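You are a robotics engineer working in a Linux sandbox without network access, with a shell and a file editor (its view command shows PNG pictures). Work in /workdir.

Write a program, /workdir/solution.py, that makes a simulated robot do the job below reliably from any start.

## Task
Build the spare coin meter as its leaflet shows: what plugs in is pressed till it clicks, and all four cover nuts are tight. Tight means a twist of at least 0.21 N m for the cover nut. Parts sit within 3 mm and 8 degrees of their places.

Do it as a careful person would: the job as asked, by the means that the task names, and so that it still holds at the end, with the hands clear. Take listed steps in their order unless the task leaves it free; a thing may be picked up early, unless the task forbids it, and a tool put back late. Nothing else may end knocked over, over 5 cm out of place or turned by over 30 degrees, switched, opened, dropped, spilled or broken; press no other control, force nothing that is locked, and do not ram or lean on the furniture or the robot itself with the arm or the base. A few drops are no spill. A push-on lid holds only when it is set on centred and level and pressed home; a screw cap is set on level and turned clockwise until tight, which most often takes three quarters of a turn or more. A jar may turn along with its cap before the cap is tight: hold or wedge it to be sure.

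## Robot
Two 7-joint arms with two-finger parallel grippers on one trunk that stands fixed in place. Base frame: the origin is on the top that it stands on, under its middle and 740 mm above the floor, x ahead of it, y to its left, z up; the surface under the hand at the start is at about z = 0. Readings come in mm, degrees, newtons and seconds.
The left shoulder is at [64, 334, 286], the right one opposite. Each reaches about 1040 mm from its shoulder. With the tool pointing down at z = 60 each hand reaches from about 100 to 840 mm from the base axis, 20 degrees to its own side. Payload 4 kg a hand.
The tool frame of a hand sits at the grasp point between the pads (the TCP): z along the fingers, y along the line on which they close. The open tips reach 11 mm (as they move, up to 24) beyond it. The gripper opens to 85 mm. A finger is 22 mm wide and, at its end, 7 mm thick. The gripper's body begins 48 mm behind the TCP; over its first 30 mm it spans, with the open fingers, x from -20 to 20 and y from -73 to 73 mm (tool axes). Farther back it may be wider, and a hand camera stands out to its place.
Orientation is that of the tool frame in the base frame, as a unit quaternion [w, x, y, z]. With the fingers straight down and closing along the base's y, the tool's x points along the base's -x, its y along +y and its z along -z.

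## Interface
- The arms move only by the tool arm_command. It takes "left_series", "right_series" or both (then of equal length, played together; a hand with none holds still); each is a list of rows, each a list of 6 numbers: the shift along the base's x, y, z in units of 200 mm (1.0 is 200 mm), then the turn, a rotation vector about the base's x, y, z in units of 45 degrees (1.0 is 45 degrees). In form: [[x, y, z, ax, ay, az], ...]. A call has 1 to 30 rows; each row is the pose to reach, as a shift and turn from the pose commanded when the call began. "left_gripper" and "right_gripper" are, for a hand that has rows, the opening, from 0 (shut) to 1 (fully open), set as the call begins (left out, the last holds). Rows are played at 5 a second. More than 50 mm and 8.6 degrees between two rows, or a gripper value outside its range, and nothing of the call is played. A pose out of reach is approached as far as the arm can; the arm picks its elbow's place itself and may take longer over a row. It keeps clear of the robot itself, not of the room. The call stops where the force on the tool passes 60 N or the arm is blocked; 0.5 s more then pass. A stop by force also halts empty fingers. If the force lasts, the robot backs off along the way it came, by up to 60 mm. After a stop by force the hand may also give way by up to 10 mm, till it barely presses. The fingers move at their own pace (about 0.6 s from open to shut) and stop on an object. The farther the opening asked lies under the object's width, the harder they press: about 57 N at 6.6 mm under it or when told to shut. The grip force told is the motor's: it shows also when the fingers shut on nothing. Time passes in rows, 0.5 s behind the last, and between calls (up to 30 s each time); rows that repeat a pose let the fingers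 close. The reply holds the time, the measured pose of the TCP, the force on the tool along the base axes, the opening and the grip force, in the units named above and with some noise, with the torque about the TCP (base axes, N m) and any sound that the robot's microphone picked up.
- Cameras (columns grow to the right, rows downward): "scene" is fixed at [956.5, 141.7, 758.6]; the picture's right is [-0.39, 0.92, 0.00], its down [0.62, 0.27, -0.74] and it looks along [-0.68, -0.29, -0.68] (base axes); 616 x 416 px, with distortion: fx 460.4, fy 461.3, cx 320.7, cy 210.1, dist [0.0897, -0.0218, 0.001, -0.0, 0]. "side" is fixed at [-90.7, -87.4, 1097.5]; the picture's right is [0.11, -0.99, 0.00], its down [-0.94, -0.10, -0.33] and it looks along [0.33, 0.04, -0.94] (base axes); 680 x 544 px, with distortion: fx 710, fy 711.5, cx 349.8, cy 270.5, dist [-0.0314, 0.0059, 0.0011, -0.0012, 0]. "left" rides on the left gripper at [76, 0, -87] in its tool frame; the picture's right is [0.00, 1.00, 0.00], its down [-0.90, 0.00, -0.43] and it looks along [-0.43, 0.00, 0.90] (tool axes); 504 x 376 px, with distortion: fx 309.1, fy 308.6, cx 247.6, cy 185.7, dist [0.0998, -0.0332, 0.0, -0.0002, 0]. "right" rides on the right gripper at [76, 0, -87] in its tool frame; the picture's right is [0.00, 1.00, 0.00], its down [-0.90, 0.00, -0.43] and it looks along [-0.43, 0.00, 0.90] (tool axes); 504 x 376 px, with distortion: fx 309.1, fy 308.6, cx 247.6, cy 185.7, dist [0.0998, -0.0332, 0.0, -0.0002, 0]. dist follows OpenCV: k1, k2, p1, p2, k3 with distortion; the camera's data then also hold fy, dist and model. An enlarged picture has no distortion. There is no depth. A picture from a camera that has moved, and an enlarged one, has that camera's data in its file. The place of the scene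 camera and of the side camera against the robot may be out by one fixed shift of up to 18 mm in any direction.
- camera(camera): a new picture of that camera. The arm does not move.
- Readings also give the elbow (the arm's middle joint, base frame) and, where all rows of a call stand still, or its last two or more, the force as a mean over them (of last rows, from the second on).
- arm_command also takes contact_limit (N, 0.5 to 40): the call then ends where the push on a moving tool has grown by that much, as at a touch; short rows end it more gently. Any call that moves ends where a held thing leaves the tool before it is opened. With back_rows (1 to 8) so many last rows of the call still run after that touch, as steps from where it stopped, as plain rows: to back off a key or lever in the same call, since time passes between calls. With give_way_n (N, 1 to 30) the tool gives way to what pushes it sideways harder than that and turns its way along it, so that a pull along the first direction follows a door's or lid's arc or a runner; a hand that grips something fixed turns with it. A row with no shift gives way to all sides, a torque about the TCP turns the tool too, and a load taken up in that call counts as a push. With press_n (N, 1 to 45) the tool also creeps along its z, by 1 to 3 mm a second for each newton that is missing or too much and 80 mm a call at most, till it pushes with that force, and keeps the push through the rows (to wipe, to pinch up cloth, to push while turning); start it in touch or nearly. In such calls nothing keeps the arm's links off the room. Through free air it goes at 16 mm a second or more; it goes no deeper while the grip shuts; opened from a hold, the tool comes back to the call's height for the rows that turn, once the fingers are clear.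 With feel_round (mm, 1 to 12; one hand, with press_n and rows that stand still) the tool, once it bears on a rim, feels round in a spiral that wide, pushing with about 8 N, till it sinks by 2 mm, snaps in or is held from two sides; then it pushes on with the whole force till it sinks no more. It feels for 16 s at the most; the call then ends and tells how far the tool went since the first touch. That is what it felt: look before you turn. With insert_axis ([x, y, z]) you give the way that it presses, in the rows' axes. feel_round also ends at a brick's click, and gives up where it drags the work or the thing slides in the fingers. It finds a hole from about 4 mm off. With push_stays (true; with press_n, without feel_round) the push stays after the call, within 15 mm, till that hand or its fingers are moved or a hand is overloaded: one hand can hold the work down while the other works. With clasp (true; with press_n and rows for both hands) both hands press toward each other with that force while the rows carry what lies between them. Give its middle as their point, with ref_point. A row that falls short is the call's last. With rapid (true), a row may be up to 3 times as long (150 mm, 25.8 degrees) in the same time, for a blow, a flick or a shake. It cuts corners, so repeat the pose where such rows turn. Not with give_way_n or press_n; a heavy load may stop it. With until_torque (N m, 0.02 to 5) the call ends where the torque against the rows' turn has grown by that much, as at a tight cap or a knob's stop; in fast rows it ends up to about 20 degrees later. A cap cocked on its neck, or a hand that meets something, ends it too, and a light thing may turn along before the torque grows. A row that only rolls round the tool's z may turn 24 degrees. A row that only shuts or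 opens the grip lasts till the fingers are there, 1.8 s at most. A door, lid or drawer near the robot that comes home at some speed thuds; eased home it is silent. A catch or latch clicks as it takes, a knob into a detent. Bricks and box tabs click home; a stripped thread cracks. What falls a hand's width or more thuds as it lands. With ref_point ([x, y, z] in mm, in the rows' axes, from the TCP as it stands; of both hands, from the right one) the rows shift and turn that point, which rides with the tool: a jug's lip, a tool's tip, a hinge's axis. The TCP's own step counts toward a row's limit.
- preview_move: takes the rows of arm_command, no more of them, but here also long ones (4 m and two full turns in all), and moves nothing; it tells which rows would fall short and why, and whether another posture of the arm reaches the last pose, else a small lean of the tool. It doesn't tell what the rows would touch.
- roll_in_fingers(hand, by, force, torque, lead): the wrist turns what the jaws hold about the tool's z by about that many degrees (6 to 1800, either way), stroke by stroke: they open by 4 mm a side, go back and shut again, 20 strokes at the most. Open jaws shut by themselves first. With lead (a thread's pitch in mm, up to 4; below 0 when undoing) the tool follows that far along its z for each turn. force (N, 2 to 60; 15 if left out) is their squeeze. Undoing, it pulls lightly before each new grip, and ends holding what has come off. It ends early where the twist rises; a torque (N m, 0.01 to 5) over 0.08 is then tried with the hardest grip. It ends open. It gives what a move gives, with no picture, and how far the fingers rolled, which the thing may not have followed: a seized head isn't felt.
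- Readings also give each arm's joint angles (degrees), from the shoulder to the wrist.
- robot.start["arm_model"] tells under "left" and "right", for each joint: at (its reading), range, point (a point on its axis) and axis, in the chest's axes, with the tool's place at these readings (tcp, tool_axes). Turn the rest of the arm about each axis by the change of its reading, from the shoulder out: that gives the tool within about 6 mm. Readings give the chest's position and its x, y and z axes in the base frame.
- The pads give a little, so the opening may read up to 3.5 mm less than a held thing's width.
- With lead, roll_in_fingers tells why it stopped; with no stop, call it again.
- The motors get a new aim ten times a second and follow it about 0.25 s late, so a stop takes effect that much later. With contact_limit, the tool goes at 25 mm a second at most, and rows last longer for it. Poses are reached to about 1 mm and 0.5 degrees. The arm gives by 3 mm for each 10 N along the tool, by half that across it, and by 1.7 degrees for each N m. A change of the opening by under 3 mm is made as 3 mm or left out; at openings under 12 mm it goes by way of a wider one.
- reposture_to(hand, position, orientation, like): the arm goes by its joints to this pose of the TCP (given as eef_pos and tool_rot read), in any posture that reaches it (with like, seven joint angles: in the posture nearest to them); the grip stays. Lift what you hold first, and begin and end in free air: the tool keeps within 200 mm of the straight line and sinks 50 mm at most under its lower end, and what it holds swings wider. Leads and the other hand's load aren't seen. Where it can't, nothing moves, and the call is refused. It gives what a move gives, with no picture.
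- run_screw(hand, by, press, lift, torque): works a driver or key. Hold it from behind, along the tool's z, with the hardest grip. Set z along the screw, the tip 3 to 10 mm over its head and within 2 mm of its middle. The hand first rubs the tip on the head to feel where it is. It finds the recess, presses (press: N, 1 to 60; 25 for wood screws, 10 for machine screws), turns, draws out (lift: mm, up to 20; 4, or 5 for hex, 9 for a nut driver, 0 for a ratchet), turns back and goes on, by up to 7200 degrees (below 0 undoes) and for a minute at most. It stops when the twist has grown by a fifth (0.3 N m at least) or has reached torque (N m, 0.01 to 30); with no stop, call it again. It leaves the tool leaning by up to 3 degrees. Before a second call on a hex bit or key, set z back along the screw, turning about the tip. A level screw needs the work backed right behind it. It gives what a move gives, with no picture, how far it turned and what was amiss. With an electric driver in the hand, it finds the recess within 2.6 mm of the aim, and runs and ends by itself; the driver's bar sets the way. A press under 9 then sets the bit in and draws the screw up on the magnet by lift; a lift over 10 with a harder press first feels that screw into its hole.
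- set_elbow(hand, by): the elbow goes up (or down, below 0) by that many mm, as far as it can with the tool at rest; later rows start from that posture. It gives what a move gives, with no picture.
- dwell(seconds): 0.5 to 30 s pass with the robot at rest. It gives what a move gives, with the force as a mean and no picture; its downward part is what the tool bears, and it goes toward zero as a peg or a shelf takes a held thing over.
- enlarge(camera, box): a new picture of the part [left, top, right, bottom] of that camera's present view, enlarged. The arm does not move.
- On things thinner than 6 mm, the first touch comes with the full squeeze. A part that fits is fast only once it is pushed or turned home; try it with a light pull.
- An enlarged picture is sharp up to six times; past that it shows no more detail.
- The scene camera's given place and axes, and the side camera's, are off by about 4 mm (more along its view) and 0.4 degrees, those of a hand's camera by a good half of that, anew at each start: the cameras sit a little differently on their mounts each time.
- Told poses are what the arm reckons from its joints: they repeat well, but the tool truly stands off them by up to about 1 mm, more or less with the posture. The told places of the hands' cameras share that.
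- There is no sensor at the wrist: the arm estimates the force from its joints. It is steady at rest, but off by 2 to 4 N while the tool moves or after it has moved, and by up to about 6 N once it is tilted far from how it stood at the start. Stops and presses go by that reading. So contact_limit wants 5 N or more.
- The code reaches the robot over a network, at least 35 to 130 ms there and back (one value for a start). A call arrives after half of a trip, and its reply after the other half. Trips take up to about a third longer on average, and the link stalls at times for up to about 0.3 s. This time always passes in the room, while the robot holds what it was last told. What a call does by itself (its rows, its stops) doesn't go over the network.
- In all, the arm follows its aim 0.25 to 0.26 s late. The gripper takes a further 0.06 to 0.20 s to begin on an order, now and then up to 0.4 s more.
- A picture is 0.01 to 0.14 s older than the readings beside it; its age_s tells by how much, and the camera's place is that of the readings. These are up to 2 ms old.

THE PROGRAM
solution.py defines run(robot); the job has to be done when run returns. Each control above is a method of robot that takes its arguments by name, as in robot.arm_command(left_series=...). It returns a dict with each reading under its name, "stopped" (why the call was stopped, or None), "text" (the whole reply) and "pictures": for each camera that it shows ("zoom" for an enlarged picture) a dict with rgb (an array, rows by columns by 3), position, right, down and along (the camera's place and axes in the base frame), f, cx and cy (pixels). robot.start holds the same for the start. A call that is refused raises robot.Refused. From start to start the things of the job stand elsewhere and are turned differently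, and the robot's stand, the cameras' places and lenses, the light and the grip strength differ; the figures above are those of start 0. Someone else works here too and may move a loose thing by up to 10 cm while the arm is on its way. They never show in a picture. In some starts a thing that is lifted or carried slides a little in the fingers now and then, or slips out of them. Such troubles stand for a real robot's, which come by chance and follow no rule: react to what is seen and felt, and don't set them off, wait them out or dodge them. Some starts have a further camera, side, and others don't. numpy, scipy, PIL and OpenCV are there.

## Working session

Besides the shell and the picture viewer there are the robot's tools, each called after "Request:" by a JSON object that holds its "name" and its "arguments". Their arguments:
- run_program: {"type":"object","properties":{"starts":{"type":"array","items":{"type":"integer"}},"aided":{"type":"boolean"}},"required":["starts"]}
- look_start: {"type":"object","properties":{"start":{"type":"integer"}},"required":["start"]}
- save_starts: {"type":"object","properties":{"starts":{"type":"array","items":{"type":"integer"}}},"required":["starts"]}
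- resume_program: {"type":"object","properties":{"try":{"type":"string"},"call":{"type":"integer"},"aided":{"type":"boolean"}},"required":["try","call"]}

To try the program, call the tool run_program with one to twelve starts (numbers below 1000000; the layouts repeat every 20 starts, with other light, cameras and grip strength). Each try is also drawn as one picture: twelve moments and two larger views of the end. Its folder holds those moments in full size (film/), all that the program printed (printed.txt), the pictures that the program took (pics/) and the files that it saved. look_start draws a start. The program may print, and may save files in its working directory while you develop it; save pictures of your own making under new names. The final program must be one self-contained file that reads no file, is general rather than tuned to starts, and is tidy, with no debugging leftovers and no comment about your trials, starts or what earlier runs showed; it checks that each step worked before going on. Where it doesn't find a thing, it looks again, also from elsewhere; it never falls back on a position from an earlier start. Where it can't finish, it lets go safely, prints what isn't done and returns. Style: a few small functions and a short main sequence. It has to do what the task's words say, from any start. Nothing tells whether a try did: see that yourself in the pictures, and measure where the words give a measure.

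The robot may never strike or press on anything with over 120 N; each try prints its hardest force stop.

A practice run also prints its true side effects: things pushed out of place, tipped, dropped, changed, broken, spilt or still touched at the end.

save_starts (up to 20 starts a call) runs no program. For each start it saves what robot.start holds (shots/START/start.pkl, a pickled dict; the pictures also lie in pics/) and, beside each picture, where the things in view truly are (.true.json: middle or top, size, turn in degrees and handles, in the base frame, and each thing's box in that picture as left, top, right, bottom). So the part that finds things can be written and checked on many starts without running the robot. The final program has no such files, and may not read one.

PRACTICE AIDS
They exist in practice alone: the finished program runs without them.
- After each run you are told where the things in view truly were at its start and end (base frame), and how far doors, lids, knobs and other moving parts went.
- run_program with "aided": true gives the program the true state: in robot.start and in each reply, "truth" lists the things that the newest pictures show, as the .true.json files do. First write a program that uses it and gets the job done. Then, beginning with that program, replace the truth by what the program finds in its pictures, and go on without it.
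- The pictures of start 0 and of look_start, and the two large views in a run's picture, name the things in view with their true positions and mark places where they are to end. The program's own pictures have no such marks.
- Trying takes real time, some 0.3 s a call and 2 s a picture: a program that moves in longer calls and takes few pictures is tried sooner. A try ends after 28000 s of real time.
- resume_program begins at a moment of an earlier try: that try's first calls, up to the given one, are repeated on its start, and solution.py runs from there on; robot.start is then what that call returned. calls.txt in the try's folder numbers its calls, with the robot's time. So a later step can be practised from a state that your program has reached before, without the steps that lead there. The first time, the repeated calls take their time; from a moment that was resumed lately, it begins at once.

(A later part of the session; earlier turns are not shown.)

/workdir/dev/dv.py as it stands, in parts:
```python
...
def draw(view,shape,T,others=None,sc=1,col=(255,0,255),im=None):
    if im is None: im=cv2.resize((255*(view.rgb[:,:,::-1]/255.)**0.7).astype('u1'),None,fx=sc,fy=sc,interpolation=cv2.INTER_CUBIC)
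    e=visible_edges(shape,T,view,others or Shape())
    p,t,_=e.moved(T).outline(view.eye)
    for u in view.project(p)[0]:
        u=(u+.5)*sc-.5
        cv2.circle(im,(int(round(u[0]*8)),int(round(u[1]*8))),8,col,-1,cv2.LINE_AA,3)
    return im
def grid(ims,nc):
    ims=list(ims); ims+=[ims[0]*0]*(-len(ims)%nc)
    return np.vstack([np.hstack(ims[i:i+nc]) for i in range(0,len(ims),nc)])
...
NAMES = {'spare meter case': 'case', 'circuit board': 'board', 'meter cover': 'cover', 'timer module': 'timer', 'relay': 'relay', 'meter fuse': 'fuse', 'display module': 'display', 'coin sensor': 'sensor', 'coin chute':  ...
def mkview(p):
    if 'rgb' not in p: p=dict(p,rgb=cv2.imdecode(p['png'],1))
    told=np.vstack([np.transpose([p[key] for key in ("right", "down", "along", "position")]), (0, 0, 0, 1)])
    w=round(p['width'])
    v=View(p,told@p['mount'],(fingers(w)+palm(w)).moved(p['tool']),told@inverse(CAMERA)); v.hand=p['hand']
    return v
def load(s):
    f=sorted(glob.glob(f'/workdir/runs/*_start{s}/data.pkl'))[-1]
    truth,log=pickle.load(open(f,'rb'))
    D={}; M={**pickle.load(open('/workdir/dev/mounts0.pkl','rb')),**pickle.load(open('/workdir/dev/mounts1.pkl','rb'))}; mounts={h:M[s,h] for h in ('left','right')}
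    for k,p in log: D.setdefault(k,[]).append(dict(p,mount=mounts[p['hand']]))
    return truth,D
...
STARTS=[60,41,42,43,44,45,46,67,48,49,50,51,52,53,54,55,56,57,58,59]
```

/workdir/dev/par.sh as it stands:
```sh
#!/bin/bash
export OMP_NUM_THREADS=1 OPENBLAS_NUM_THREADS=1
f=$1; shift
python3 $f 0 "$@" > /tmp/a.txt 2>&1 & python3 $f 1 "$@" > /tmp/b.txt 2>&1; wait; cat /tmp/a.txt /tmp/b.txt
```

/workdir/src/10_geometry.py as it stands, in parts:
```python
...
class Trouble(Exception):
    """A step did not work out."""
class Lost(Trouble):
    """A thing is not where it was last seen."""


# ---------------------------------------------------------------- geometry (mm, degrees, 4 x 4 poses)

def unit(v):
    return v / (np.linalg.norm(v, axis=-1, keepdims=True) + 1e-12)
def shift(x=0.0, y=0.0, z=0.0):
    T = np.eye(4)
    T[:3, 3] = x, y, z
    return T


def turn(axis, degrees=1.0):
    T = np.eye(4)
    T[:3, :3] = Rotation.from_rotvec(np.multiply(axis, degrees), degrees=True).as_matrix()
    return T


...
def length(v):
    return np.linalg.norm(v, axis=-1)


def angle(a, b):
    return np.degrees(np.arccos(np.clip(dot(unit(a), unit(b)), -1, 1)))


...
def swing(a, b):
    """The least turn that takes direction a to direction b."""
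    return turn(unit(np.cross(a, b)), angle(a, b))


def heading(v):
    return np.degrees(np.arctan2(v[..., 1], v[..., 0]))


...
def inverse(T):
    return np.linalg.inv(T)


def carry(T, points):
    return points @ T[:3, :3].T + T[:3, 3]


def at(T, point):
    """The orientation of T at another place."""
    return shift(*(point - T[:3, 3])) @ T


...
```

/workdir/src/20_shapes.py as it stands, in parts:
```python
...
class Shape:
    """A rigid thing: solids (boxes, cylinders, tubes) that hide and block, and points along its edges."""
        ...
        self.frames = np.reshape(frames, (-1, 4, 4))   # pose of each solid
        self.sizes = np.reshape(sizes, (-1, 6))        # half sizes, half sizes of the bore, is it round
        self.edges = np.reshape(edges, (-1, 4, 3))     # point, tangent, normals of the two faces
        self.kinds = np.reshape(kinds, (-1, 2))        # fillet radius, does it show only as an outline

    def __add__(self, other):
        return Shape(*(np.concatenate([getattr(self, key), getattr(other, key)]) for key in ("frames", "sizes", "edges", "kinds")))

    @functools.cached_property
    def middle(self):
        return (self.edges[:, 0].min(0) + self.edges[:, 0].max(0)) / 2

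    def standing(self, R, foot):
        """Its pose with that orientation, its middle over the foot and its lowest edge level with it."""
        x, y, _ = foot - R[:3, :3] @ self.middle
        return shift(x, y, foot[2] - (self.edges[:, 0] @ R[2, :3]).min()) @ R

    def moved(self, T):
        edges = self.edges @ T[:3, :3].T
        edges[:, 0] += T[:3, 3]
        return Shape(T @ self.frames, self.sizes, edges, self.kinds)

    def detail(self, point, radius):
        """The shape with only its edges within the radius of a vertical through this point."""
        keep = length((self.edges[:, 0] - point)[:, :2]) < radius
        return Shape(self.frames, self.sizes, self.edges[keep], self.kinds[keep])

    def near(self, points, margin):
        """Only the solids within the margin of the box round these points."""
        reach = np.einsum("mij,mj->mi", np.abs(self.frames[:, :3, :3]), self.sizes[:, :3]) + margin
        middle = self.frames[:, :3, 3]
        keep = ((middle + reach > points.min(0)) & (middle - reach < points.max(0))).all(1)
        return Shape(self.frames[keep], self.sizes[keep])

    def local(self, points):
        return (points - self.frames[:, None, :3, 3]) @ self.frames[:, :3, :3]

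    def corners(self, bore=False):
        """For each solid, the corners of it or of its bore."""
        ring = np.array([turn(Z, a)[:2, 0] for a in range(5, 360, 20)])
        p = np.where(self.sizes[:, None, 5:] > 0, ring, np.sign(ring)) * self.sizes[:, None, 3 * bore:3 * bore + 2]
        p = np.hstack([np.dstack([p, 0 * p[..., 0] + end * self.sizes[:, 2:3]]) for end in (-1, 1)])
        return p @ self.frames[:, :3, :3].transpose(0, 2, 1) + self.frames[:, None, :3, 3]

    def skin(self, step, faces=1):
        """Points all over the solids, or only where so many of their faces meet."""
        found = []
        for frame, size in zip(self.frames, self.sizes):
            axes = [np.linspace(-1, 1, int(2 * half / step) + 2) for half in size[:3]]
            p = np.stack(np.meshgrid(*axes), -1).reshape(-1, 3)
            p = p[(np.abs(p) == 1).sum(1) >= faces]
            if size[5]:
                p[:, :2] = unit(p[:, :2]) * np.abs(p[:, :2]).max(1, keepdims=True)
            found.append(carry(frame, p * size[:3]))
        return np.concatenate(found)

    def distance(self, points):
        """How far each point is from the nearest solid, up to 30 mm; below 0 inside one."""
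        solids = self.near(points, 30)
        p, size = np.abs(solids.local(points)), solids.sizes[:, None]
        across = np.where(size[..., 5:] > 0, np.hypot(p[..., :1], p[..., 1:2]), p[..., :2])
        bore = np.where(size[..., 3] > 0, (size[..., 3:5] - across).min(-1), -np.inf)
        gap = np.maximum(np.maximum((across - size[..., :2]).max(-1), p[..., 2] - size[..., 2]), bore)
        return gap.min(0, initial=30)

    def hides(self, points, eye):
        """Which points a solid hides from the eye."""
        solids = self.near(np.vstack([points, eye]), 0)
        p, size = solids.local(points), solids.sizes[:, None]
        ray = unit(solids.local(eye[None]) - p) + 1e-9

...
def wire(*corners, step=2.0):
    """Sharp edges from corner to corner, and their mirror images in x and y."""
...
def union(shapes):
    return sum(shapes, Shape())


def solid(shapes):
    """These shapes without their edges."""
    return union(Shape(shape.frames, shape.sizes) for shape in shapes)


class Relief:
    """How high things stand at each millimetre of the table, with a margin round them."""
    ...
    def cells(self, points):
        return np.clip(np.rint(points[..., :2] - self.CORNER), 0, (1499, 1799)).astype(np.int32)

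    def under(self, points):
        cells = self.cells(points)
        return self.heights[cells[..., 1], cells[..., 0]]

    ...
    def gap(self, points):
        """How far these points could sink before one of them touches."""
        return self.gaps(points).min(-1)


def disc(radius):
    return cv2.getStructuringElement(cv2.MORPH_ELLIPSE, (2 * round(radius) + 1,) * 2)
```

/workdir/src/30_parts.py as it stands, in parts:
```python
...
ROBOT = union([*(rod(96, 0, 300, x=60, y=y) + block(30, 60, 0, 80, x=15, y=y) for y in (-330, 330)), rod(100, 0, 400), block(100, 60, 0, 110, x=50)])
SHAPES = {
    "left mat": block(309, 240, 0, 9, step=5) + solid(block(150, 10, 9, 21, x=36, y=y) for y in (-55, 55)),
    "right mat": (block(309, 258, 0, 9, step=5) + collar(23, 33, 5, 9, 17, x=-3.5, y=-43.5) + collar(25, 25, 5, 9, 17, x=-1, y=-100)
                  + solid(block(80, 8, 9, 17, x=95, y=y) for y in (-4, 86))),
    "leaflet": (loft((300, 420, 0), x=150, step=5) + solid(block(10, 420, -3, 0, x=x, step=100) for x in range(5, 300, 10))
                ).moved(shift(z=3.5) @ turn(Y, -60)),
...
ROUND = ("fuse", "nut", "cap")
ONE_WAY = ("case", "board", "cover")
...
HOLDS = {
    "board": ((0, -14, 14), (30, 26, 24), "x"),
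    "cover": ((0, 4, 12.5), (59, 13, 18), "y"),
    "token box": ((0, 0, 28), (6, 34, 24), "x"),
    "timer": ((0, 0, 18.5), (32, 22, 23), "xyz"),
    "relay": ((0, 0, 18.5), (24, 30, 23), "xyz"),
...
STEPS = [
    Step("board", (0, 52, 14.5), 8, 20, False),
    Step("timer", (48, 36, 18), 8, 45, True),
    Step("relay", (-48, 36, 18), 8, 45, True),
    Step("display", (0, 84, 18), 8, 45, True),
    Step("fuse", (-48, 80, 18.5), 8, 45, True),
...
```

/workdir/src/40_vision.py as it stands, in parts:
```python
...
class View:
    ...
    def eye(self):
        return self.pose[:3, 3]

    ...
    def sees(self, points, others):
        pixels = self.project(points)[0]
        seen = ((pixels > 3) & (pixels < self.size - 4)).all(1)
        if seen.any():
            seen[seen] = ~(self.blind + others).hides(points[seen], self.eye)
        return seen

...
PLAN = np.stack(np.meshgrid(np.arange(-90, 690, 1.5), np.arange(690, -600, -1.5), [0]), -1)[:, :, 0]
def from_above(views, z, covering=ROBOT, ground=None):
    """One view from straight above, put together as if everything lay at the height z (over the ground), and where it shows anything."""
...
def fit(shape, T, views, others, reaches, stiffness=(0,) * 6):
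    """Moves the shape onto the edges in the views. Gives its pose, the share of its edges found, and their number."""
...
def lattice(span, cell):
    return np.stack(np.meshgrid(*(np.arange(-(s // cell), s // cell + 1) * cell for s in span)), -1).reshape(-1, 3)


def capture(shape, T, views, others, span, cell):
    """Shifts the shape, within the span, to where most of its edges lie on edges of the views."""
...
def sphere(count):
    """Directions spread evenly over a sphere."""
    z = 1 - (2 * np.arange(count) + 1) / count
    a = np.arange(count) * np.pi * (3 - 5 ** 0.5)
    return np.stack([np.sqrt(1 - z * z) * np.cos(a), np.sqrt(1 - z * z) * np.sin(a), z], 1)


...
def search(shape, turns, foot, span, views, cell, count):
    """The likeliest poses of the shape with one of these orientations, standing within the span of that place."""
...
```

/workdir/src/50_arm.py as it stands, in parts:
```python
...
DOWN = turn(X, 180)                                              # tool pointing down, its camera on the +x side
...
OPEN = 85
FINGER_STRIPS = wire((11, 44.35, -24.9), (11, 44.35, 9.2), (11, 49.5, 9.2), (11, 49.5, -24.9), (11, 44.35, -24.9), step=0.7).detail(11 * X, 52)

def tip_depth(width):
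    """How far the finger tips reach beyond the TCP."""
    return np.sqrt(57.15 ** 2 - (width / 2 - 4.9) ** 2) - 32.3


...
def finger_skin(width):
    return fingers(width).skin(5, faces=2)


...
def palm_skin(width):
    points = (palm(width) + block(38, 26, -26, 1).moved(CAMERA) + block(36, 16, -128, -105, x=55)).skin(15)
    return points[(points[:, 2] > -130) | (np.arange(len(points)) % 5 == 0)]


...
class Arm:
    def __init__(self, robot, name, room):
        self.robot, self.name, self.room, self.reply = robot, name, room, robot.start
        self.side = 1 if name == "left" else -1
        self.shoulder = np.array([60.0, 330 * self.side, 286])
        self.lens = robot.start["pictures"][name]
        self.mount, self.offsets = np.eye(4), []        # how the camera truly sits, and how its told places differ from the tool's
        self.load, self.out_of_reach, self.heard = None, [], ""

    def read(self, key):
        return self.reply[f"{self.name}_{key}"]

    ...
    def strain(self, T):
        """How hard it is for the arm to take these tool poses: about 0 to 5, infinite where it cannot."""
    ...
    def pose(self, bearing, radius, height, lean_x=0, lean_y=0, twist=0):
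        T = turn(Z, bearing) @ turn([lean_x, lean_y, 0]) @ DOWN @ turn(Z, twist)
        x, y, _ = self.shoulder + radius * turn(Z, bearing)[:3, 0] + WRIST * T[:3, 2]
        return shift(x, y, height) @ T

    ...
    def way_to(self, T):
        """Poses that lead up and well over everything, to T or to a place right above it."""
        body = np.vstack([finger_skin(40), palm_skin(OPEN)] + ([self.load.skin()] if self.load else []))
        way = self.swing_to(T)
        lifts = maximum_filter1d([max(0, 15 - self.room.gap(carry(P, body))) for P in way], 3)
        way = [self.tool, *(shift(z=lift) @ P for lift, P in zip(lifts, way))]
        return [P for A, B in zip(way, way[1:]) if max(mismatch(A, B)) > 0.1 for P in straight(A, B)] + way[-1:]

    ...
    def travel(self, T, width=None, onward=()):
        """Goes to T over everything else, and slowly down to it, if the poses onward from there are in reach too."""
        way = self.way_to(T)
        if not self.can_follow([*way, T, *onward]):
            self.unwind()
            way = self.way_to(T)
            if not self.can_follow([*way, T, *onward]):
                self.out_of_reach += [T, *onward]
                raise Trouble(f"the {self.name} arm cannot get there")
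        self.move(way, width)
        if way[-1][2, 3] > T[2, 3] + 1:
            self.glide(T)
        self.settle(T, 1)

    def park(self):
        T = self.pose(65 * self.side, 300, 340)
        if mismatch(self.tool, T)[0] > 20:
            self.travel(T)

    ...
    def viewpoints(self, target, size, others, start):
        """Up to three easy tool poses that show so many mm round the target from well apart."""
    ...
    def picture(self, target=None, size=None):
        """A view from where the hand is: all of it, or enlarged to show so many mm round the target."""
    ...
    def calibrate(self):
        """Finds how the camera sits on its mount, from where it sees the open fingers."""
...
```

```bash
cd /workdir && python3 - <<'E'
def sub(f,a,b):
    s=open(f).read(); assert s.count(a)==1,(f,a,s.count(a)); open(f,'w').write(s.replace(a,b))
a='src/50_arm.py'
sub(a,'''FINGER_STRIPS = wire((11, 44.35, -24.9), (11, 44.35, 9.2), (11, 49.5, 9.2), (11, 49.5, -24.9), (11, 44.35, -24.9), step=0.7).detail(11 * X, 52)''',
'''FINGER_STRIPS = wire((0, 44.35, -24.9), (0, 44.35, 9.2), (0, 49.5, 9.2), (0, 49.5, -24.9), (0, 44.35, -24.9), step=1).moved(shift(11))''')
sub(a,'''        self.load, self.out_of_reach, self.heard = None, [], ""
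''','''        self.held = self.grip = None                    # the thing in the fingers, and the tool's pose in its frame
        self.out_of_reach, self.heard = [], ""
''')
sub(a,'''        body = np.vstack([finger_skin(40), palm_skin(OPEN)] + ([self.load.skin()] if self.load else []))
''','''        load = [carry(inverse(self.grip), self.held.shape.skin(12))] if self.held else []
        body = np.vstack([finger_skin(40), palm_skin(OPEN), *load])
''')
sub('src/20_shapes.py','''    def standing(self''','''    @functools.cached_property
    def span(self):
        return length(np.ptp(self.edges[:, 0], axis=0))

    def standing(self''')
open('src/40_vision.py','a').write('''

@functools.cache
def tumbles(kind):
    """The orientations in which a small part may lie, bar those that look the same."""
    if kind in ROUND:
        ups = [turn(Y, tilt)[:3, 2] for tilt in range(0, 181, 15)]
    else:
        ups = [Z, X, Y, -Z, *(up for up in sphere(110) if up[0] > 0)]
    same_after = 1 if kind in ROUND else 180
    return [turn(Z, yaw) @ swing(up + 1e-6, Z) for up in ups for yaw in range(0, same_after if abs(up[2]) > 0.999 else 360, 12)]


def merit(found):
    return (found.share - 0.25) * found.count


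def refine(shape, T, views, others):
    return fit(shape, capture(shape, T, views, others, (4, 4, 4), 1), views, others, (2, 1.2, 0.8))


def locate(kind, foot, views, others):
    """The best fit of a small part that lies somehow near this place."""
    shape = SHAPES[kind]
    found = [refine(shape, T, views, others) for T in search(shape, tumbles(kind), foot, (16, 16, 8), views, 2, 6)]
    T = max(found, key=merit).pose @ shift(*shape.middle)
    found += [refine(shape, T @ turn(X, a) @ shift(*-shape.middle), views, others) for a in (90, 180, 270)]
    return max(found, key=merit)


def best_views(views, shape, T, count):
    points = carry(T, shape.edges[::10, 0])
    return sorted(views, key=lambda view: angle(view.eye - T[:3, 3], Z) / 300 - view.sees(points, Shape()).mean())[:count]


def blur(picture, mm):
    return cv2.GaussianBlur(picture.astype(np.float32), (0, 0), mm / 1.5)


def clues(rgb, shown, ground):
    """For a view from above: the kinds of small parts that look alike, how large they show, and where something looks like them."""
    logs = np.log(rgb + np.float32(10))
    red, green, blue = (logs - np.median(logs[shown & (ground == 0)], 0)).transpose(2, 0, 1)
    light, redness, warmth = (red + green + blue) / 3, red - green, (red + green) / 2 - blue
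    plain = (np.abs(warmth) < 0.25) & (redness > -0.25)
    flat = cv2.morphologyEx(np.where(shown, ground, 99), cv2.MORPH_GRADIENT, disc(4)) < 10
    grain = blur(np.abs(blur(light, 1) - blur(light, 3)) * flat * plain, 3)
    warm = (warmth > 0.4) & (redness > -0.1) & (redness < warmth)
    return [(("timer",), 8, cv2.morphologyEx(np.uint8(warmth < -0.4), cv2.MORPH_CLOSE, disc(3))),
            (("cap",), 8, (redness > 0.8) & (light > -0.9)),
            (("fuse",), 6, plain & (light > 0.35)),
            (("relay", "sensor", "nut"), 8, cv2.morphologyEx(np.uint8(warm), cv2.MORPH_CLOSE, disc(3))),
            (("display",), 8, (light < -0.7) & (redness > -0.06) & (grain < 0.08)),
            (("chute", "mouthpiece"), 11, np.clip(grain / 0.07 - 0.3, 0, 1))]
''')
E
cat > src/60_world.py <<'E'


# ---------------------------------------------------------------- what is where

LEVEL = (1e5, 1e5, 0, 0, 0, 300)                # the stiffness of a fit for what stands flat on the table
BENCH = {"left mat": (0, 260), "right mat": (0, -270), "leaflet": (168, 0)}                  # roughly, against each other
LARGE = {"case": (0, 49), "cover": (21, 3), "board": (17, 5), "token box": (9, 40)}          # usual height of the foot, and of the face over it
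SWEEP = ((65, 250, -3), (25, 280, 3), (5, 420, 22), (-25, 430, 22), (-50, 400, 15), (-35, 250, -3), (-85, 250, -3))
CEILING = 75                                    # nothing of the meter stands higher


class Thing:
    def __init__(self, kind, pose, seen_by=None):
        self.kind, self.shape, self.pose, self.seen_by = kind, SHAPES[kind], pose, seen_by

    @property
    def body(self):
        return self.shape.moved(self.pose)

    @property
    def middle(self):
        return carry(self.pose, self.shape.middle)


class World:
    def __init__(self, robot):
        self.arms = [Arm(robot, name, Relief(Shape(), 0, 265)) for name in ("right", "left")]
        self.meter, self.bench, self.loose = Thing("case", np.eye(4)), [], []
        self.steps = list(STEPS)
        self.random = np.random.default_rng(0)

    def others(self, *but):
        return ROBOT + solid(thing.body for thing in (*self.bench, self.meter, *self.loose) if thing not in but)

    def missing(self):
        """The kinds of parts that are still needed and not yet found."""
        return collections.Counter(step.kind for step in self.steps) - collections.Counter(thing.kind for thing in self.loose)

    def within(self, points, ahead, aside):
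        """Which points are at most so far behind the leaflet's foot and beside its middle."""
        x, y, _ = np.moveaxis(carry(inverse(self.bench[-1].pose), points), -1, 0)
        return (x < ahead) & (np.abs(y) < aside)

    def make_way(self, arm):
        for other in self.arms:
            if other is not arm:
                other.park()

    def sweep(self, arm):
        """Views of all the table round this arm."""
        self.make_way(arm)
        if not arm.offsets:
            arm.calibrate()
        for bearing, radius, lean in SWEEP:
            camera = shift(*arm.shoulder[:2]) @ turn(Z, bearing * arm.side) @ shift(radius, 0, 430) @ turn(Y, -lean)
            arm.travel(camera @ DOWN @ shift(-76, 0, 86), OPEN)
            yield arm.picture()

    def close_up(self, arm, target, size, others):
        self.make_way(arm)
        views = []
        for T in arm.viewpoints(target, size, others, self.random.integers(30)):
            try:
                arm.travel(T, OPEN)
                views.append(arm.picture(target, size))
            except OutOfReach:
                pass
        return views

    def find_large(self, thing, views):
        foot, face = LARGE[thing.kind]
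        shape, others, found = thing.shape, self.others(thing), []
        turns = [turn(Z, yaw) for yaw in range(0, 360 if thing.kind in ONE_WAY else 180, 3)]
        for T in search(shape, turns, np.array([330, 40, foot]), (240, 500, 0), [from_above(views, foot + face)[0]], 3, 3):
            best = best_views(views, shape, T, 4)
            T = capture(shape, T, best, others, (7, 7, 7 * (foot > 0)), 1.7)
            found.append(fit(shape, T, best, others, (4, 3, 2, 1.2), np.multiply(LEVEL, foot == 0)))
        thing.pose, thing.seen_by = max(found, key=lambda f: f.share).pose, None

    def find_bench(self, views):
        mats = union(SHAPES[kind].moved(shift(*place)) for kind, place in BENCH.items() if "mat" in kind)
        bench, = search(mats, [turn(Z, yaw) for yaw in range(-10, 11)], np.array([330, 40, 0]), (150, 250, 0), [from_above(views, 9)[0]], 4, 1)
        others = self.others()
        for kind, place in BENCH.items():
            shape, T = SHAPES[kind], bench @ shift(*place)
            best = best_views(views, shape, T, 5)
            self.bench.append(Thing(kind, fit(shape, capture(shape, T, best, others, (20, 20, 0), 2), best, others, (4, 3, 2), LEVEL).pose))
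        for arm in self.arms:
            arm.room = Relief(ROBOT + self.bench[-1].body, 15, CEILING)

    def identify(self, kinds, foot):
        """Looks closely at a place, and notes the part there if it is of one of these kinds."""
        arm, others = self.arms[int(foot[1] > self.meter.pose[1, 3])], self.others()
        views = self.close_up(arm, foot + 12 * Z, 100, others)
        if len(views) > 1:
            found, kind = max(((locate(kind, foot, views, others), kind) for kind in kinds), key=lambda pair: pair[0].share)
            if found.share > 0.4:
                self.loose.append(Thing(kind, found.pose, arm))

    def find_small(self, views):
        relief = Relief(self.others(), 0)
        plan, shown = from_above(views, 10, ROBOT + self.bench[-1].body, relief)
        ground = relief.under(PLAN)
        likely = shown * self.within(PLAN, 140, 560) * np.where(ground > 12, 0.4, 1)
        for kinds, size, looks in clues(plan.rgb, shown, ground):
            tried = np.zeros_like(shown)
            for _ in range(3 + sum(self.missing()[kind] for kind in kinds)):
                wanted = [kind for kind in kinds if self.missing()[kind]]
                if wanted:
                    taken = Relief(solid(thing.body for thing in self.loose if thing.kind not in LARGE), 6).under(PLAN) > 0
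                    spots = looks * likely * ~taken
                    peak = np.unravel_index(np.argmax((blur(spots, size) - blur(spots, 3 * size)) * ~tried), tried.shape)
                    self.identify(wanted, PLAN[peak] + Z * max(4.5, ground[peak] - 8))
                    tried |= length(PLAN - PLAN[peak]) < 16

    def survey(self):
        """Looks over the whole table and finds everything anew."""
        views = [view for arm in self.arms for view in self.sweep(arm)]
        self.bench, self.loose = [], []
        self.find_large(self.meter, views)
        for kind in LARGE:
            if self.missing()[kind]:
                self.loose.append(Thing(kind, np.eye(4)))
                self.find_large(self.loose[-1], views)
        self.find_bench(views)
        self.find_small(views)

    def examine(self, thing, arm):
        """Measures from close by, with this arm's camera, how a thing lies."""
        others = self.others(thing)
        views = self.close_up(arm, thing.middle, max(100, thing.shape.span + 10), others)
        if len(views) < 2:
            raise OutOfReach(f"the {arm.name} arm cannot look at the {thing.kind}")
        if thing.kind in LARGE:
            found = fit(thing.shape, capture(thing.shape, thing.pose, views, others, (12, 12, 6), 1.5), views, others, (3, 2, 1.2, 0.8))
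        else:
            foot = np.append(thing.middle[:2], thing.body.edges[:, 0, 2].min())
            found = max(refine(thing.shape, thing.pose, views, others), locate(thing.kind, foot, views, others), key=merit)
        if found.share < 0.35:
            raise Lost(f"the {thing.kind} is not where it was")
        thing.pose, thing.seen_by = found.pose, arm
E
cat > src/70_plan.py <<'E'


# ---------------------------------------------------------------- how to take hold of a part, and where to bring it

REGRIP = 6                                      # the cost of setting a part down on its way
STEEPEST = 58                                   # how far the tool may lean


@functools.cache
def grips(kind):
    """The ways to hold a part: poses of the tool in its frame, their widths, and how poor each is."""
    shape, found = SHAPES[kind], []
    for axis, pitch, twist, depth in itertools.product(HOLDS[kind][2], range(0, 360, 10), (0, 180), (6, 3, 0, -3)):
        middle, size = (shape.middle, (8, 8, 2 * shape.middle[2])) if axis == "z" else HOLDS[kind][:2]
        R = {"x": turn(Z, 90), "y": np.eye(4), "z": turn(X, 90)}[axis] @ DOWN @ turn(Y, pitch) @ turn(Z, twist)
        ahead, width = R[:3, 2], round(size["xyz".index(axis)])
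        G = at(R, middle + ahead * (depth - tip_depth(width)))
        hand = carry(G, np.vstack([finger_skin(width + 4), palm_skin(width)]))
        if depth + np.abs(ahead) @ size / 2 > 6 and shape.distance(hand).min() > 1:
            found.append((G, width, (6 - depth) / 6 + 2 * (axis == "z") + width / 60))
    return tuple(map(np.array, zip(*found)))


def alike(kind, T):
    """The poses in which a part lies just as it does at T."""
    if kind in ROUND:
        return np.array([T @ turn(Z, heading(T[2, :3]) + a) for a in range(0, 360, 15)])
    return np.array([T] if kind in ONE_WAY else [T, T @ turn(Z, 180)])


def free_spots(world, part, relief):
    """Flat places on the table with much room round them, rather near the part."""
    points = PLAN[::10, ::10].reshape(-1, 3)
    points = points[world.within(points, -40, 440) & (points[:, 0] > 100)]
    reach = part.shape.span / 2 + 2
    heights = relief.under(points[:, None] + lattice((reach, reach, 0), 4))
    room = cv2.distanceTransform(np.uint8(relief.heights < 12), cv2.DIST_L2, 5)[tuple(relief.cells(points).T[::-1])]
    worth = np.minimum(room, 100) - length(points - part.middle) / 10 - length(points - world.meter.middle) / 20
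    worth[(np.ptp(heights, axis=1) > 0.5) | (heights.max(1) > 12)] = -np.inf
    for _ in range(10):
        k = worth.argmax()
        if worth[k] > -np.inf:
            yield points[k] + Z * heights[k].max()
            worth[length(points - points[k]) < 70] = -np.inf


def rests(part):
    """The orientations in which a part can be set down."""
    found = [np.eye(4)]
    if part.pose[2, 2] < 0.8 and part.kind not in LARGE:
        found += [turn(X, 90)] + [turn(Y, -90)] * (part.kind in ("timer", "relay")) + [turn(X, 180)] * int(part.pose[2, 2] < -0.8)
    return [turn(Z, yaw) @ R for R in found for yaw in range(0, 360, 30)]


class Plan:
    """The cheapest way for a part to its seat: directly, or by way of the table, where it is taken anew."""

    def __init__(self, world, part, step):
        others = world.others(part)
        self.arms, self.fine, self.coarse = world.arms, Relief(others, 2), Relief(others, 7)
        self.seats = np.array([shift(*step.seat) @ T for T in alike(part.kind, np.eye(4))])
        self.places = np.array([part.pose, *(part.shape.standing(R, spot) for spot in free_spots(world, part, self.fine) for R in rests(part))])
        choices, widths, poor = grips(part.kind)
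        onward = direct = self.costs(world.meter.pose @ self.seats, choices, widths, 8)[0].min(1)
        staged = self.costs(self.places, choices, widths, STEEPEST)[0]
        for _ in range(3):
            self.values = REGRIP + (staged + onward[:, None] + poor).min((0, 2))
            self.values[0] += 100
            onward = np.minimum(direct, (staged + self.values[:, None]).min(1))
        poses = alike(part.kind, part.pose)
        cost, openings = self.costs(poses, choices, widths, STEEPEST)
        cost += onward[:, None] + poor + np.array([arm is not part.seen_by for arm in self.arms])[:, None, None]
        a, p, g = np.unravel_index(cost.argmin(), cost.shape)
        self.cost, self.arm, self.pose, self.grip = cost[a, p, g], self.arms[a], poses[p], choices[g]
        self.width, self.opening = widths[g], openings[p, g]

    def leeway(self, tools, width, gap):
        """For tool poses, how much wider the fingers have room to open: 0 to 24 mm."""
        checks = [(self.fine, finger_skin(width), 0), (self.coarse, palm_skin(width + 12) - 3 * tools[0, 2, :3] * 0, 0),
                  (self.fine, finger_skin(width + 6) - 25 * Z, 0), *((self.fine, finger_skin(width + more), more) for more in (6, 12, 18, 24))]
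        found = np.zeros(len(tools))
        for free in np.array_split(np.arange(len(tools)), 1 + len(tools) // 2000):
            for relief, skin, more in checks:
                points = skin @ tools[free, :3, :3].transpose(0, 2, 1) + tools[free, None, :3, 3]
                free = free[relief.gap(points) > gap + 3 * (relief is self.coarse)]
                found[free] = more
        return found

    def costs(self, poses, choices, widths, steepest, gap=1.2):
        """For each arm, pose of the part and grip, the cost of holding it so; and how far to open the fingers there."""
        cost, openings = np.full((2, len(poses), len(choices)), np.inf), np.zeros((len(poses), len(choices)))
        leans = angle(poses[:, None, 2, :3], -choices[:, :3, 2])
        for width in set(widths):
            p, g = np.nonzero((leans < steepest) & (widths == width))
            tools = poses[p] @ choices[g]
            leeway = self.leeway(tools, width, gap)
            ease = np.where(leeway > 0, (24 - leeway) / 9 + (leans[p, g] / 45) ** 2 + 4 * np.abs(tools[:, 2, 1]), np.inf)
            cost[:, p, g] = [ease + arm.strain(tools) for arm in self.arms]
            openings[p, g] = width + 3 + leeway / 2
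        return cost, openings

    def best(self, poses, values, steepest):
        """The best of these poses for the part as it is held now: its cost, its number, and how far to open the fingers there."""
        cost, openings = self.costs(poses, self.arm.grip[None], np.array([self.width]), steepest, -1)
        cost = cost[self.arms.index(self.arm), :, 0] + values
        return cost.min(), cost.argmin(), openings[cost.argmin(), 0]
E
sed -i 's/ - 3 \* tools\[0, 2, :3\] \* 0, 0)/, 0)/' src/70_plan.py
python3 - <<'E'
def sub(f,a,b):
    s=open(f).read(); assert s.count(a)==1,(f,a,s.count(a)); open(f,'w').write(s.replace(a,b))
sub('/workdir/src/10_geometry.py','''    """A thing is not where it was last seen."""
''','''    """A thing is not where it was last seen."""


class OutOfReach(Trouble):
    """An arm cannot take a pose."""
''')
sub('/workdir/src/50_arm.py','raise Trouble(f"the {self.name} arm cannot get there")','raise OutOfReach(f"the {self.name} arm cannot get there")')
E
cat > dev/p1.py <<'E'
# offline survey with stored views
exec(open('/workdir/dev/dv.py').read())
class R: start={'pictures':{'left':None,'right':None}}
res={}
for s in STARTS[int(sys.argv[1])::2]:
    t,D=load(s); t0=time.time()
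    w=World(R()); V=[mkview(p) for p in D['survey']]
    w.sweep=lambda arm:[v for v in V if v.hand==arm.name]
    keys=[k for k in D if isinstance(k,tuple) and k[0] not in LARGE]; log=[]
    def cu(arm,target,size,others):
        k=min(keys,key=lambda k:length(np.array(k[1:3])-target[:2])); d=length(np.array(k[1:3])-target[:2])
        if d>22: log.append(f'false{target[:2].round()}'); return []
        if d>14: log.append(f'{k[0]} off {d:.0f}')
        V=[mkview(p) for p in D[k]]
        if len(V)<2: log.append(f'{k[0]} views {len(V)}')
        return V
    w.close_up=cu
    w.survey()
    for th in w.loose+[w.meter]:
        x=min((x for x in t if NAMES[x['name']]==th.kind),key=lambda x:length(th.middle-x['centre']))
        e=length(th.middle-x['centre']); tl=angle(th.pose[:3,2],Z)
        if e>5 or abs(tl-x['tilt'])>6: log.append(f'BAD {th.kind} {e:.0f} {tl:.0f}/{x["tilt"]}')
    print(s%20,dict(w.missing()),log,round(time.time()-t0),flush=True)
    res[s]=([(b.kind,b.pose) for b in w.bench],w.meter.pose,[(b.kind,b.pose,b.seen_by and b.seen_by.name) for b in w.loose],t)
pickle.dump(res,open(f'/workdir/dev/world{sys.argv[1]}.pkl','wb'))
E
timeout 560 dev/par.sh dev/p1.py; cat /tmp/a.txt /tmp/b.txt | tail -3
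```

```text
11 {} ['BAD display 2 6/0'] 63
13 {} ['false[ 128. -106.]'] 51
15 {} ['false[-90. 314.]', 'false[-90.  34.]'] 64
```

```bash
cd /workdir; pgrep -af p1.py; cat /tmp/a.txt /tmp/b.txt; ls src dev/world*.pkl
```

```text
0 {} ['false[ 310. -314.]', 'false[ 315. -368.]', 'BAD mouthpiece 4 150/30'] 64
2 {} [] 68
4 {'relay': 1} ['false[-90. 492.]', 'false[-90.  34.]', 'false[-90. -36.]', 'false[ 360. -364.]', 'chute off 19', 'BAD token box 6 1/0'] 66
6 {} ['false[-90. -36.]'] 65
8 {} ['mouthpiece off 21'] 70
10 {} [] 55
12 {'nut': 1} ['false[ 310. -315.]', 'false[ 316. -370.]', 'false[ 398. -228.]', 'nut views 1', 'false[ 418. -384.]'] 55
14 {} ['false[ -90. -490.]', 'false[-90. 597.]', 'false[-90. -34.]'] 72
1 {'nut': 1} ['false[ 306. -267.]', 'false[ 387. -124.]', 'false[376. -72.]', 'false[393. -72.]', 'BAD token box 6 1/0'] 73
3 {} ['false[-90.  36.]', 'false[-90. -34.]', 'false[ -87. -394.]', 'false[480. 291.]', 'chute off 19'] 72
5 {} ['false[-90. -39.]'] 69
7 {'relay': 1} ['false[-90. 495.]', 'false[-90.  34.]', 'false[-90. -34.]', 'false[-90. 478.]'] 71
9 {} ['chute off 16'] 56
11 {} ['BAD display 2 6/0'] 63
13 {} ['false[ 128. -106.]'] 51
15 {} ['false[-90. 314.]', 'false[-90.  34.]'] 64
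src:
10_geometry.py
20_shapes.py
30_parts.py
40_vision.py
50_arm.py
60_world.py
70_plan.pyls: cannot access 'dev/world*.pkl': No such file or directory
```

```bash
cd /workdir && cat > dev/p2.py <<'E'
exec(open('/workdir/dev/dv.py').read())
PL={**pickle.load(open('/workdir/dev/plan0.pkl','rb')),**pickle.load(open('/workdir/dev/plan1.pkl','rb'))}
ims=[]
for s,P in ((41,(39,411)),(52,(-11,281)),(44,(297,-225)),(67,(178,-221)),(41,(235,-73)),(52,(312,-340)),(41,(390,-100)),(43,(297,-25))):
    rgb,shown,g,t=PL[s]; C=clues(rgb,shown,g)
    r,c=int((690-P[1])/1.5),int((P[0]+90)/1.5); c=max(c,40)
    m=np.dstack([C[3][2],C[3][2],C[3][2]*0+(g>12)])*255
    ims+=[cv2.resize(np.vstack([rgb[r-40:r+40,c-40:c+40,::-1],m[r-40:r+40,c-40:c+40].astype('u1')]),None,fx=3,fy=3)]
    logs=np.log(rgb+np.float32(10)); red,green,blue=(logs-np.median(logs[shown&(g==0)],0)).transpose(2,0,1)
    r,c=int((690-P[1])/1.5),int((P[0]+90)/1.5)
    print(s,P,'redness',(red-green)[r,c-9:c+10:3],'warmth',((red+green)/2-blue)[r,c-9:c+10:3])
cv2.imwrite('/workdir/dev/m.png',grid(ims,4))
E
python3 dev/p2.py
```

```text
41 (39, 411) redness [-0.02 -0.01 -0.01  0.02 -0.01 -0.01 -0.  ] warmth [0.14 0.27 0.28 0.21 0.24 0.27 0.27]
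52 (-11, 281) redness [-0.01  0.02  0.02  0.17  0.06  0.03  0.04] warmth [0.09 0.3  0.34 0.9  0.4  0.33 0.33]
44 (297, -225) redness [0.63 0.09 0.12 0.04 0.03 0.09 0.29] warmth [0.88 0.18 0.18 0.11 0.07 0.13 0.5 ]
67 (178, -221) redness [ 0.22  0.28 -0.01 -0.03  0.08  0.55  0.81] warmth [ 0.17  0.38  0.09 -0.06  0.05  0.84  1.03]
41 (235, -73) redness [0.22 0.16 0.16 0.16 0.17 0.25 0.53] warmth [0.47 0.25 0.25 0.25 0.26 0.28 1.05]
52 (312, -340) redness [-0.1  -0.08 -0.07 -0.04 -0.07 -0.06 -0.08] warmth [0.03 0.06 0.06 0.03 0.05 0.04 0.03]
41 (390, -100) redness [-0.39 -0.67 -1.12 -1.23 -1.09 -0.6  -0.74] warmth [0.63 0.51 0.3  0.25 0.34 0.58 0.47]
43 (297, -25) redness [ 0.22 -0.06 -0.06 -0.06  0.14  0.19  0.86] warmth [ 0.36 -0.07 -0.07 -0.07  0.23  0.26  1.66]
```

View /workdir/dev/m.png

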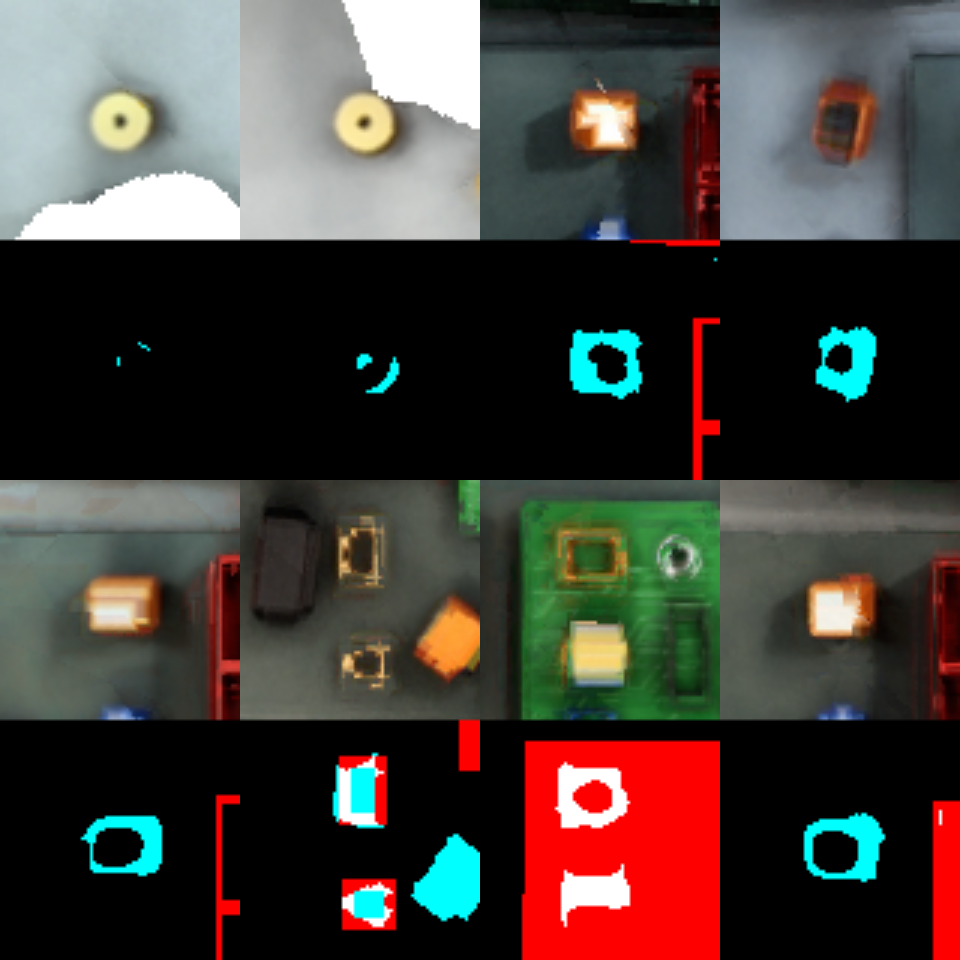

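```bash
cd /workdir && python3 - <<'E'
def sub(f,a,b):
    s=open(f).read(); assert s.count(a)==1,(f,a,s.count(a)); open(f,'w').write(s.replace(a,b))
v='src/40_vision.py'
sub(v,'''    warm = (warmth > 0.4) & (redness > -0.1) & (redness < warmth)
    return [(("timer",), 8, cv2.morphologyEx(np.uint8(warmth < -0.4), cv2.MORPH_CLOSE, disc(3))),
            (("cap",), 8, (redness > 0.8) & (light > -0.9)),
            (("fuse",), 6, plain & (light > 0.35)),
            (("relay", "sensor", "nut"), 8, cv2.morphologyEx(np.uint8(warm), cv2.MORPH_CLOSE, disc(3))),
''','''    return [(("timer",), 8, warmth < -0.4),
            (("cap",), 8, (redness > 0.8) & (light > -0.9)),
            (("relay", "sensor", "nut"), 8, np.clip(warmth / 0.15 - 0.8, 0, 1) * (redness > -0.1) * (redness < warmth)),
            (("fuse",), 6, plain & (light > 0.35)),
''')
sub('src/60_world.py','''likely = shown * self.within(PLAN, 140, 560) * np.where(ground > 12, 0.4, 1)''','''likely = shown * self.within(PLAN, 140, 560) * (PLAN[..., 0] > -50) * np.where(cv2.dilate(ground, disc(3)) > 12, 0.35, 1)''')
E
cat > dev/p2.py <<'E'
exec(open('/workdir/dev/dv.py').read())
PL={**pickle.load(open('/workdir/dev/plan0.pkl','rb')),**pickle.load(open('/workdir/dev/plan1.pkl','rb'))}
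big={**pickle.load(open('/workdir/dev/big0.pkl','rb')),**pickle.load(open('/workdir/dev/big1.pkl','rb'))}
for s in STARTS:
    rgb,shown,g,t=PL[s]; line=f'{s%20}'
    rel=carry(inverse(big[s]['leaflet']),PLAN)
    free=shown*(rel[...,0]<140)*(np.abs(rel[...,1])<560)*(PLAN[...,0]>-50)*np.where(cv2.dilate(g,disc(3))>12,.35,1)
    for kinds,size,looks in clues(rgb,shown,g):
        left=[x for x in t if NAMES[x['name']] in kinds]; tried=np.zeros_like(shown); good=[];bad=[]
        for _ in range(len(left)+5):
            m=looks*free; sc=(blur(m,size)-blur(m,3*size))*~tried
            k=np.unravel_index(sc.argmax(),sc.shape); p=PLAN[k]
            d=[length(p[:2]-x['centre'][:2]) for x in left]
            if not left: bad.append(sc[k]); break
            if min(d)<22:
                x=left.pop(np.argmin(d)); good.append((sc[k],min(d),len(bad)))
                free=free*(length(PLAN[...,:2]-x['centre'][:2])>x['size'][0]*.55+5)
            else: bad.append(sc[k]); line+=f' F{p[:2].round()}'
            tried|=length(PLAN-p)<16
        line+=(f' | {kinds[0][:3]} {min(q[0] for q in good):.2f}/{bad[0]:.2f} d{max(q[1] for q in good):.0f}' if good else '')+''.join(' MISS '+x['name'] for x in left)
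    print(line)
E
python3 dev/p2.py
```

```text
0 | tim 0.58/0.10 d5 | cap 0.57/0.07 d1 | rel 0.63/0.21 d5 | fus 0.53/0.38 d2 | dis 0.54/0.52 d2 | chu 0.57/0.37 d5
1 | tim 0.31/0.09 d10 | cap 0.55/0.07 d1 | rel 0.27/0.20 d10 | fus 0.55/0.14 d4 | dis 0.59/0.46 d7 | chu 0.58/0.25 d6
2 | tim 0.31/0.11 d11 | cap 0.55/0.06 d2 | rel 0.64/0.22 d5 | fus 0.56/0.29 d2 | dis 0.59/0.39 d8 | chu 0.56/0.25 d10
3 | tim 0.43/0.11 d6 | cap 0.54/0.10 d1 | rel 0.45/0.21 d12 F[ 207. -230.] F[ 222. -246.] F[ 218. -213.] | fus 0.23/0.30 d4 | dis 0.56/0.54 d3 F[480. 291.] | chu 0.45/0.47 d19
4 | tim 0.34/0.13 d12 | cap 0.54/0.05 d0 | rel 0.40/0.21 d8 | fus 0.59/0.32 d6 | dis 0.63/0.41 d5 | chu 0.57/0.38 d19
5 | tim 0.65/0.11 d5 | cap 0.55/0.07 d1 | rel 0.62/0.21 d4 | fus 0.58/0.52 d5 | dis 0.60/0.29 d6 | chu 0.58/0.33 d2
6 | tim 0.64/0.12 d5 | cap 0.55/0.06 d4 | rel 0.62/0.21 d6 | fus 0.53/0.31 d4 | dis 0.56/0.51 d8 | chu 0.63/0.30 d5
7 | tim 0.36/0.15 d11 | cap 0.55/0.15 d1 | rel 0.39/0.29 d8 | fus 0.60/0.24 d3 | dis 0.64/0.48 d3 | chu 0.54/0.23 d9
8 | tim 0.39/0.10 d6 | cap 0.55/0.06 d2 | rel 0.57/0.21 d4 | fus 0.58/0.16 d8 | dis 0.60/0.58 d7 | chu 0.54/0.40 d5
9 | tim 0.35/0.12 d11 | cap 0.55/0.06 d0 | rel 0.64/0.21 d5 | fus 0.59/0.06 d4 | dis 0.58/0.48 d2 | chu 0.55/0.34 d16
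10 | tim 0.61/0.09 d4 | cap 0.59/0.07 d1 | rel 0.60/0.23 d6 | fus 0.57/0.31 d5 F[-34. -56.] | dis 0.59/0.60 d6 | chu 0.58/0.36 d2
11 | tim 0.64/0.11 d3 | cap 0.57/0.05 d2 | rel 0.61/0.21 d6 | fus 0.55/0.30 d7 | dis 0.55/0.34 d5 | chu 0.57/0.28 d10
12 | tim 0.63/0.08 d2 | cap 0.55/0.05 d2 | rel 0.61/0.21 d4 | fus 0.47/0.33 d5 | dis 0.53/0.50 d6 | chu 0.59/0.47 d22
13 | tim 0.29/0.10 d14 | cap 0.56/0.02 d3 | rel 0.64/0.22 d5 | fus 0.60/0.33 d6 F[ 128. -106.] | dis 0.53/0.55 d9 | chu 0.50/0.41 d15
14 | tim 0.65/0.13 d7 | cap 0.55/0.07 d2 | rel 0.27/0.22 d2 | fus 0.53/0.14 d4 | dis 0.63/0.54 d3 | chu 0.59/0.31 d8
15 | tim 0.62/0.13 d4 | cap 0.54/0.04 d2 | rel 0.62/0.20 d5 | fus 0.18/0.17 d2 | dis 0.56/0.25 d7 | chu 0.57/0.30 d5
16 | tim 0.63/0.12 d1 | cap 0.55/0.05 d1 | rel 0.62/0.20 d5 | fus 0.62/0.11 d3 | dis 0.53/0.44 d7 | chu 0.55/0.31 d7
17 | tim 0.60/0.12 d2 | cap 0.55/0.04 d1 | rel 0.63/0.22 d7 F[ 284. -444.] F[ 290. -429.] | fus 0.20/0.29 d2 F[ 150. -140.] | dis 0.46/0.47 d7 | chu 0.57/0.34 d3
18 | tim 0.64/0.11 d0 | cap 0.56/0.05 d2 | rel 0.63/0.25 d6 | fus 0.54/0.23 d5 | dis 0.55/0.47 d7 | chu 0.58/0.29 d11
19 | tim 0.38/0.11 d9 | cap 0.56/0.08 d0 | rel 0.63/0.23 d4 | fus 0.58/0.27 d4 F[-34. -58.] | dis 0.53/0.64 d10 | chu 0.59/0.47 d5
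```

```bash
cd /workdir && python3 - <<'E'
def sub(f,a,b):
    s=open(f).read(); assert s.count(a)==1,(f,a,s.count(a)); open(f,'w').write(s.replace(a,b))
v='src/40_vision.py'
sub(v,'''            (("fuse",), 6, plain & (light > 0.35)),
''','')
sub(v,'''np.clip(grain / 0.07 - 0.3, 0, 1))]''','''np.clip(grain / 0.07 - 0.3, 0, 1)),
            (("fuse",), 6, plain & (light > 0.35))]''')
sub(v,'foot, (16, 16, 8), views, 2, 6)','foot, (22, 22, 8), views, 2, 6)')
sub('src/60_world.py','range(3 + sum(','range(5 + sum(')
E
cat > dev/p3.py <<'E'
exec(open('/workdir/dev/dv.py').read())
big={**pickle.load(open('/workdir/dev/big0.pkl','rb')),**pickle.load(open('/workdir/dev/big1.pkl','rb'))}
s=60; t,D=load(s); known=solid(SHAPES[k].moved(T) for k,T in big[s].items())+ROBOT
k=[k for k in D if k[0]=='mouthpiece'][0]; V=[mkview(p) for p in D[k]]; sh=SHAPES['mouthpiece']
rng=np.random.default_rng(0); F={}
for i in range(6):
    t0=time.time(); f=locate('mouthpiece',np.array([*k[1:3],4.5])+np.append(rng.uniform(-8,8,2),0),V,known)
    tl=angle(f.pose[:3,2],Z); print(round(tl),round(f.share,2),f.count,round(merit(f)),carry(f.pose,sh.middle),round(time.time()-t0,1)); F[tl>90]=f
f=list(F.values())[0]
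if len(F)<2: F[7]=refine(sh,f.pose@shift(*sh.middle)@turn(X,180)@shift(*-sh.middle),V,known); print(F[7][1:])
cv2.imwrite('/workdir/dev/m.png',grid([draw(v,sh,f.pose) for f in F.values() for v in V],len(V)))
E
python3 dev/p3.py
```

```text
30 0.59 658 225 [ 155.55 -345.93   14.9 ] 3.4
150 0.46 599 124 [ 153.26 -345.92   19.  ] 3.0
30 0.59 658 226 [ 155.56 -345.92   14.89] 3.1
30 0.59 658 225 [ 155.57 -345.9    14.87] 3.1
30 0.59 657 227 [ 155.55 -345.92   14.89] 2.8
30 0.59 657 225 [ 155.55 -345.92   14.89] 2.9
```

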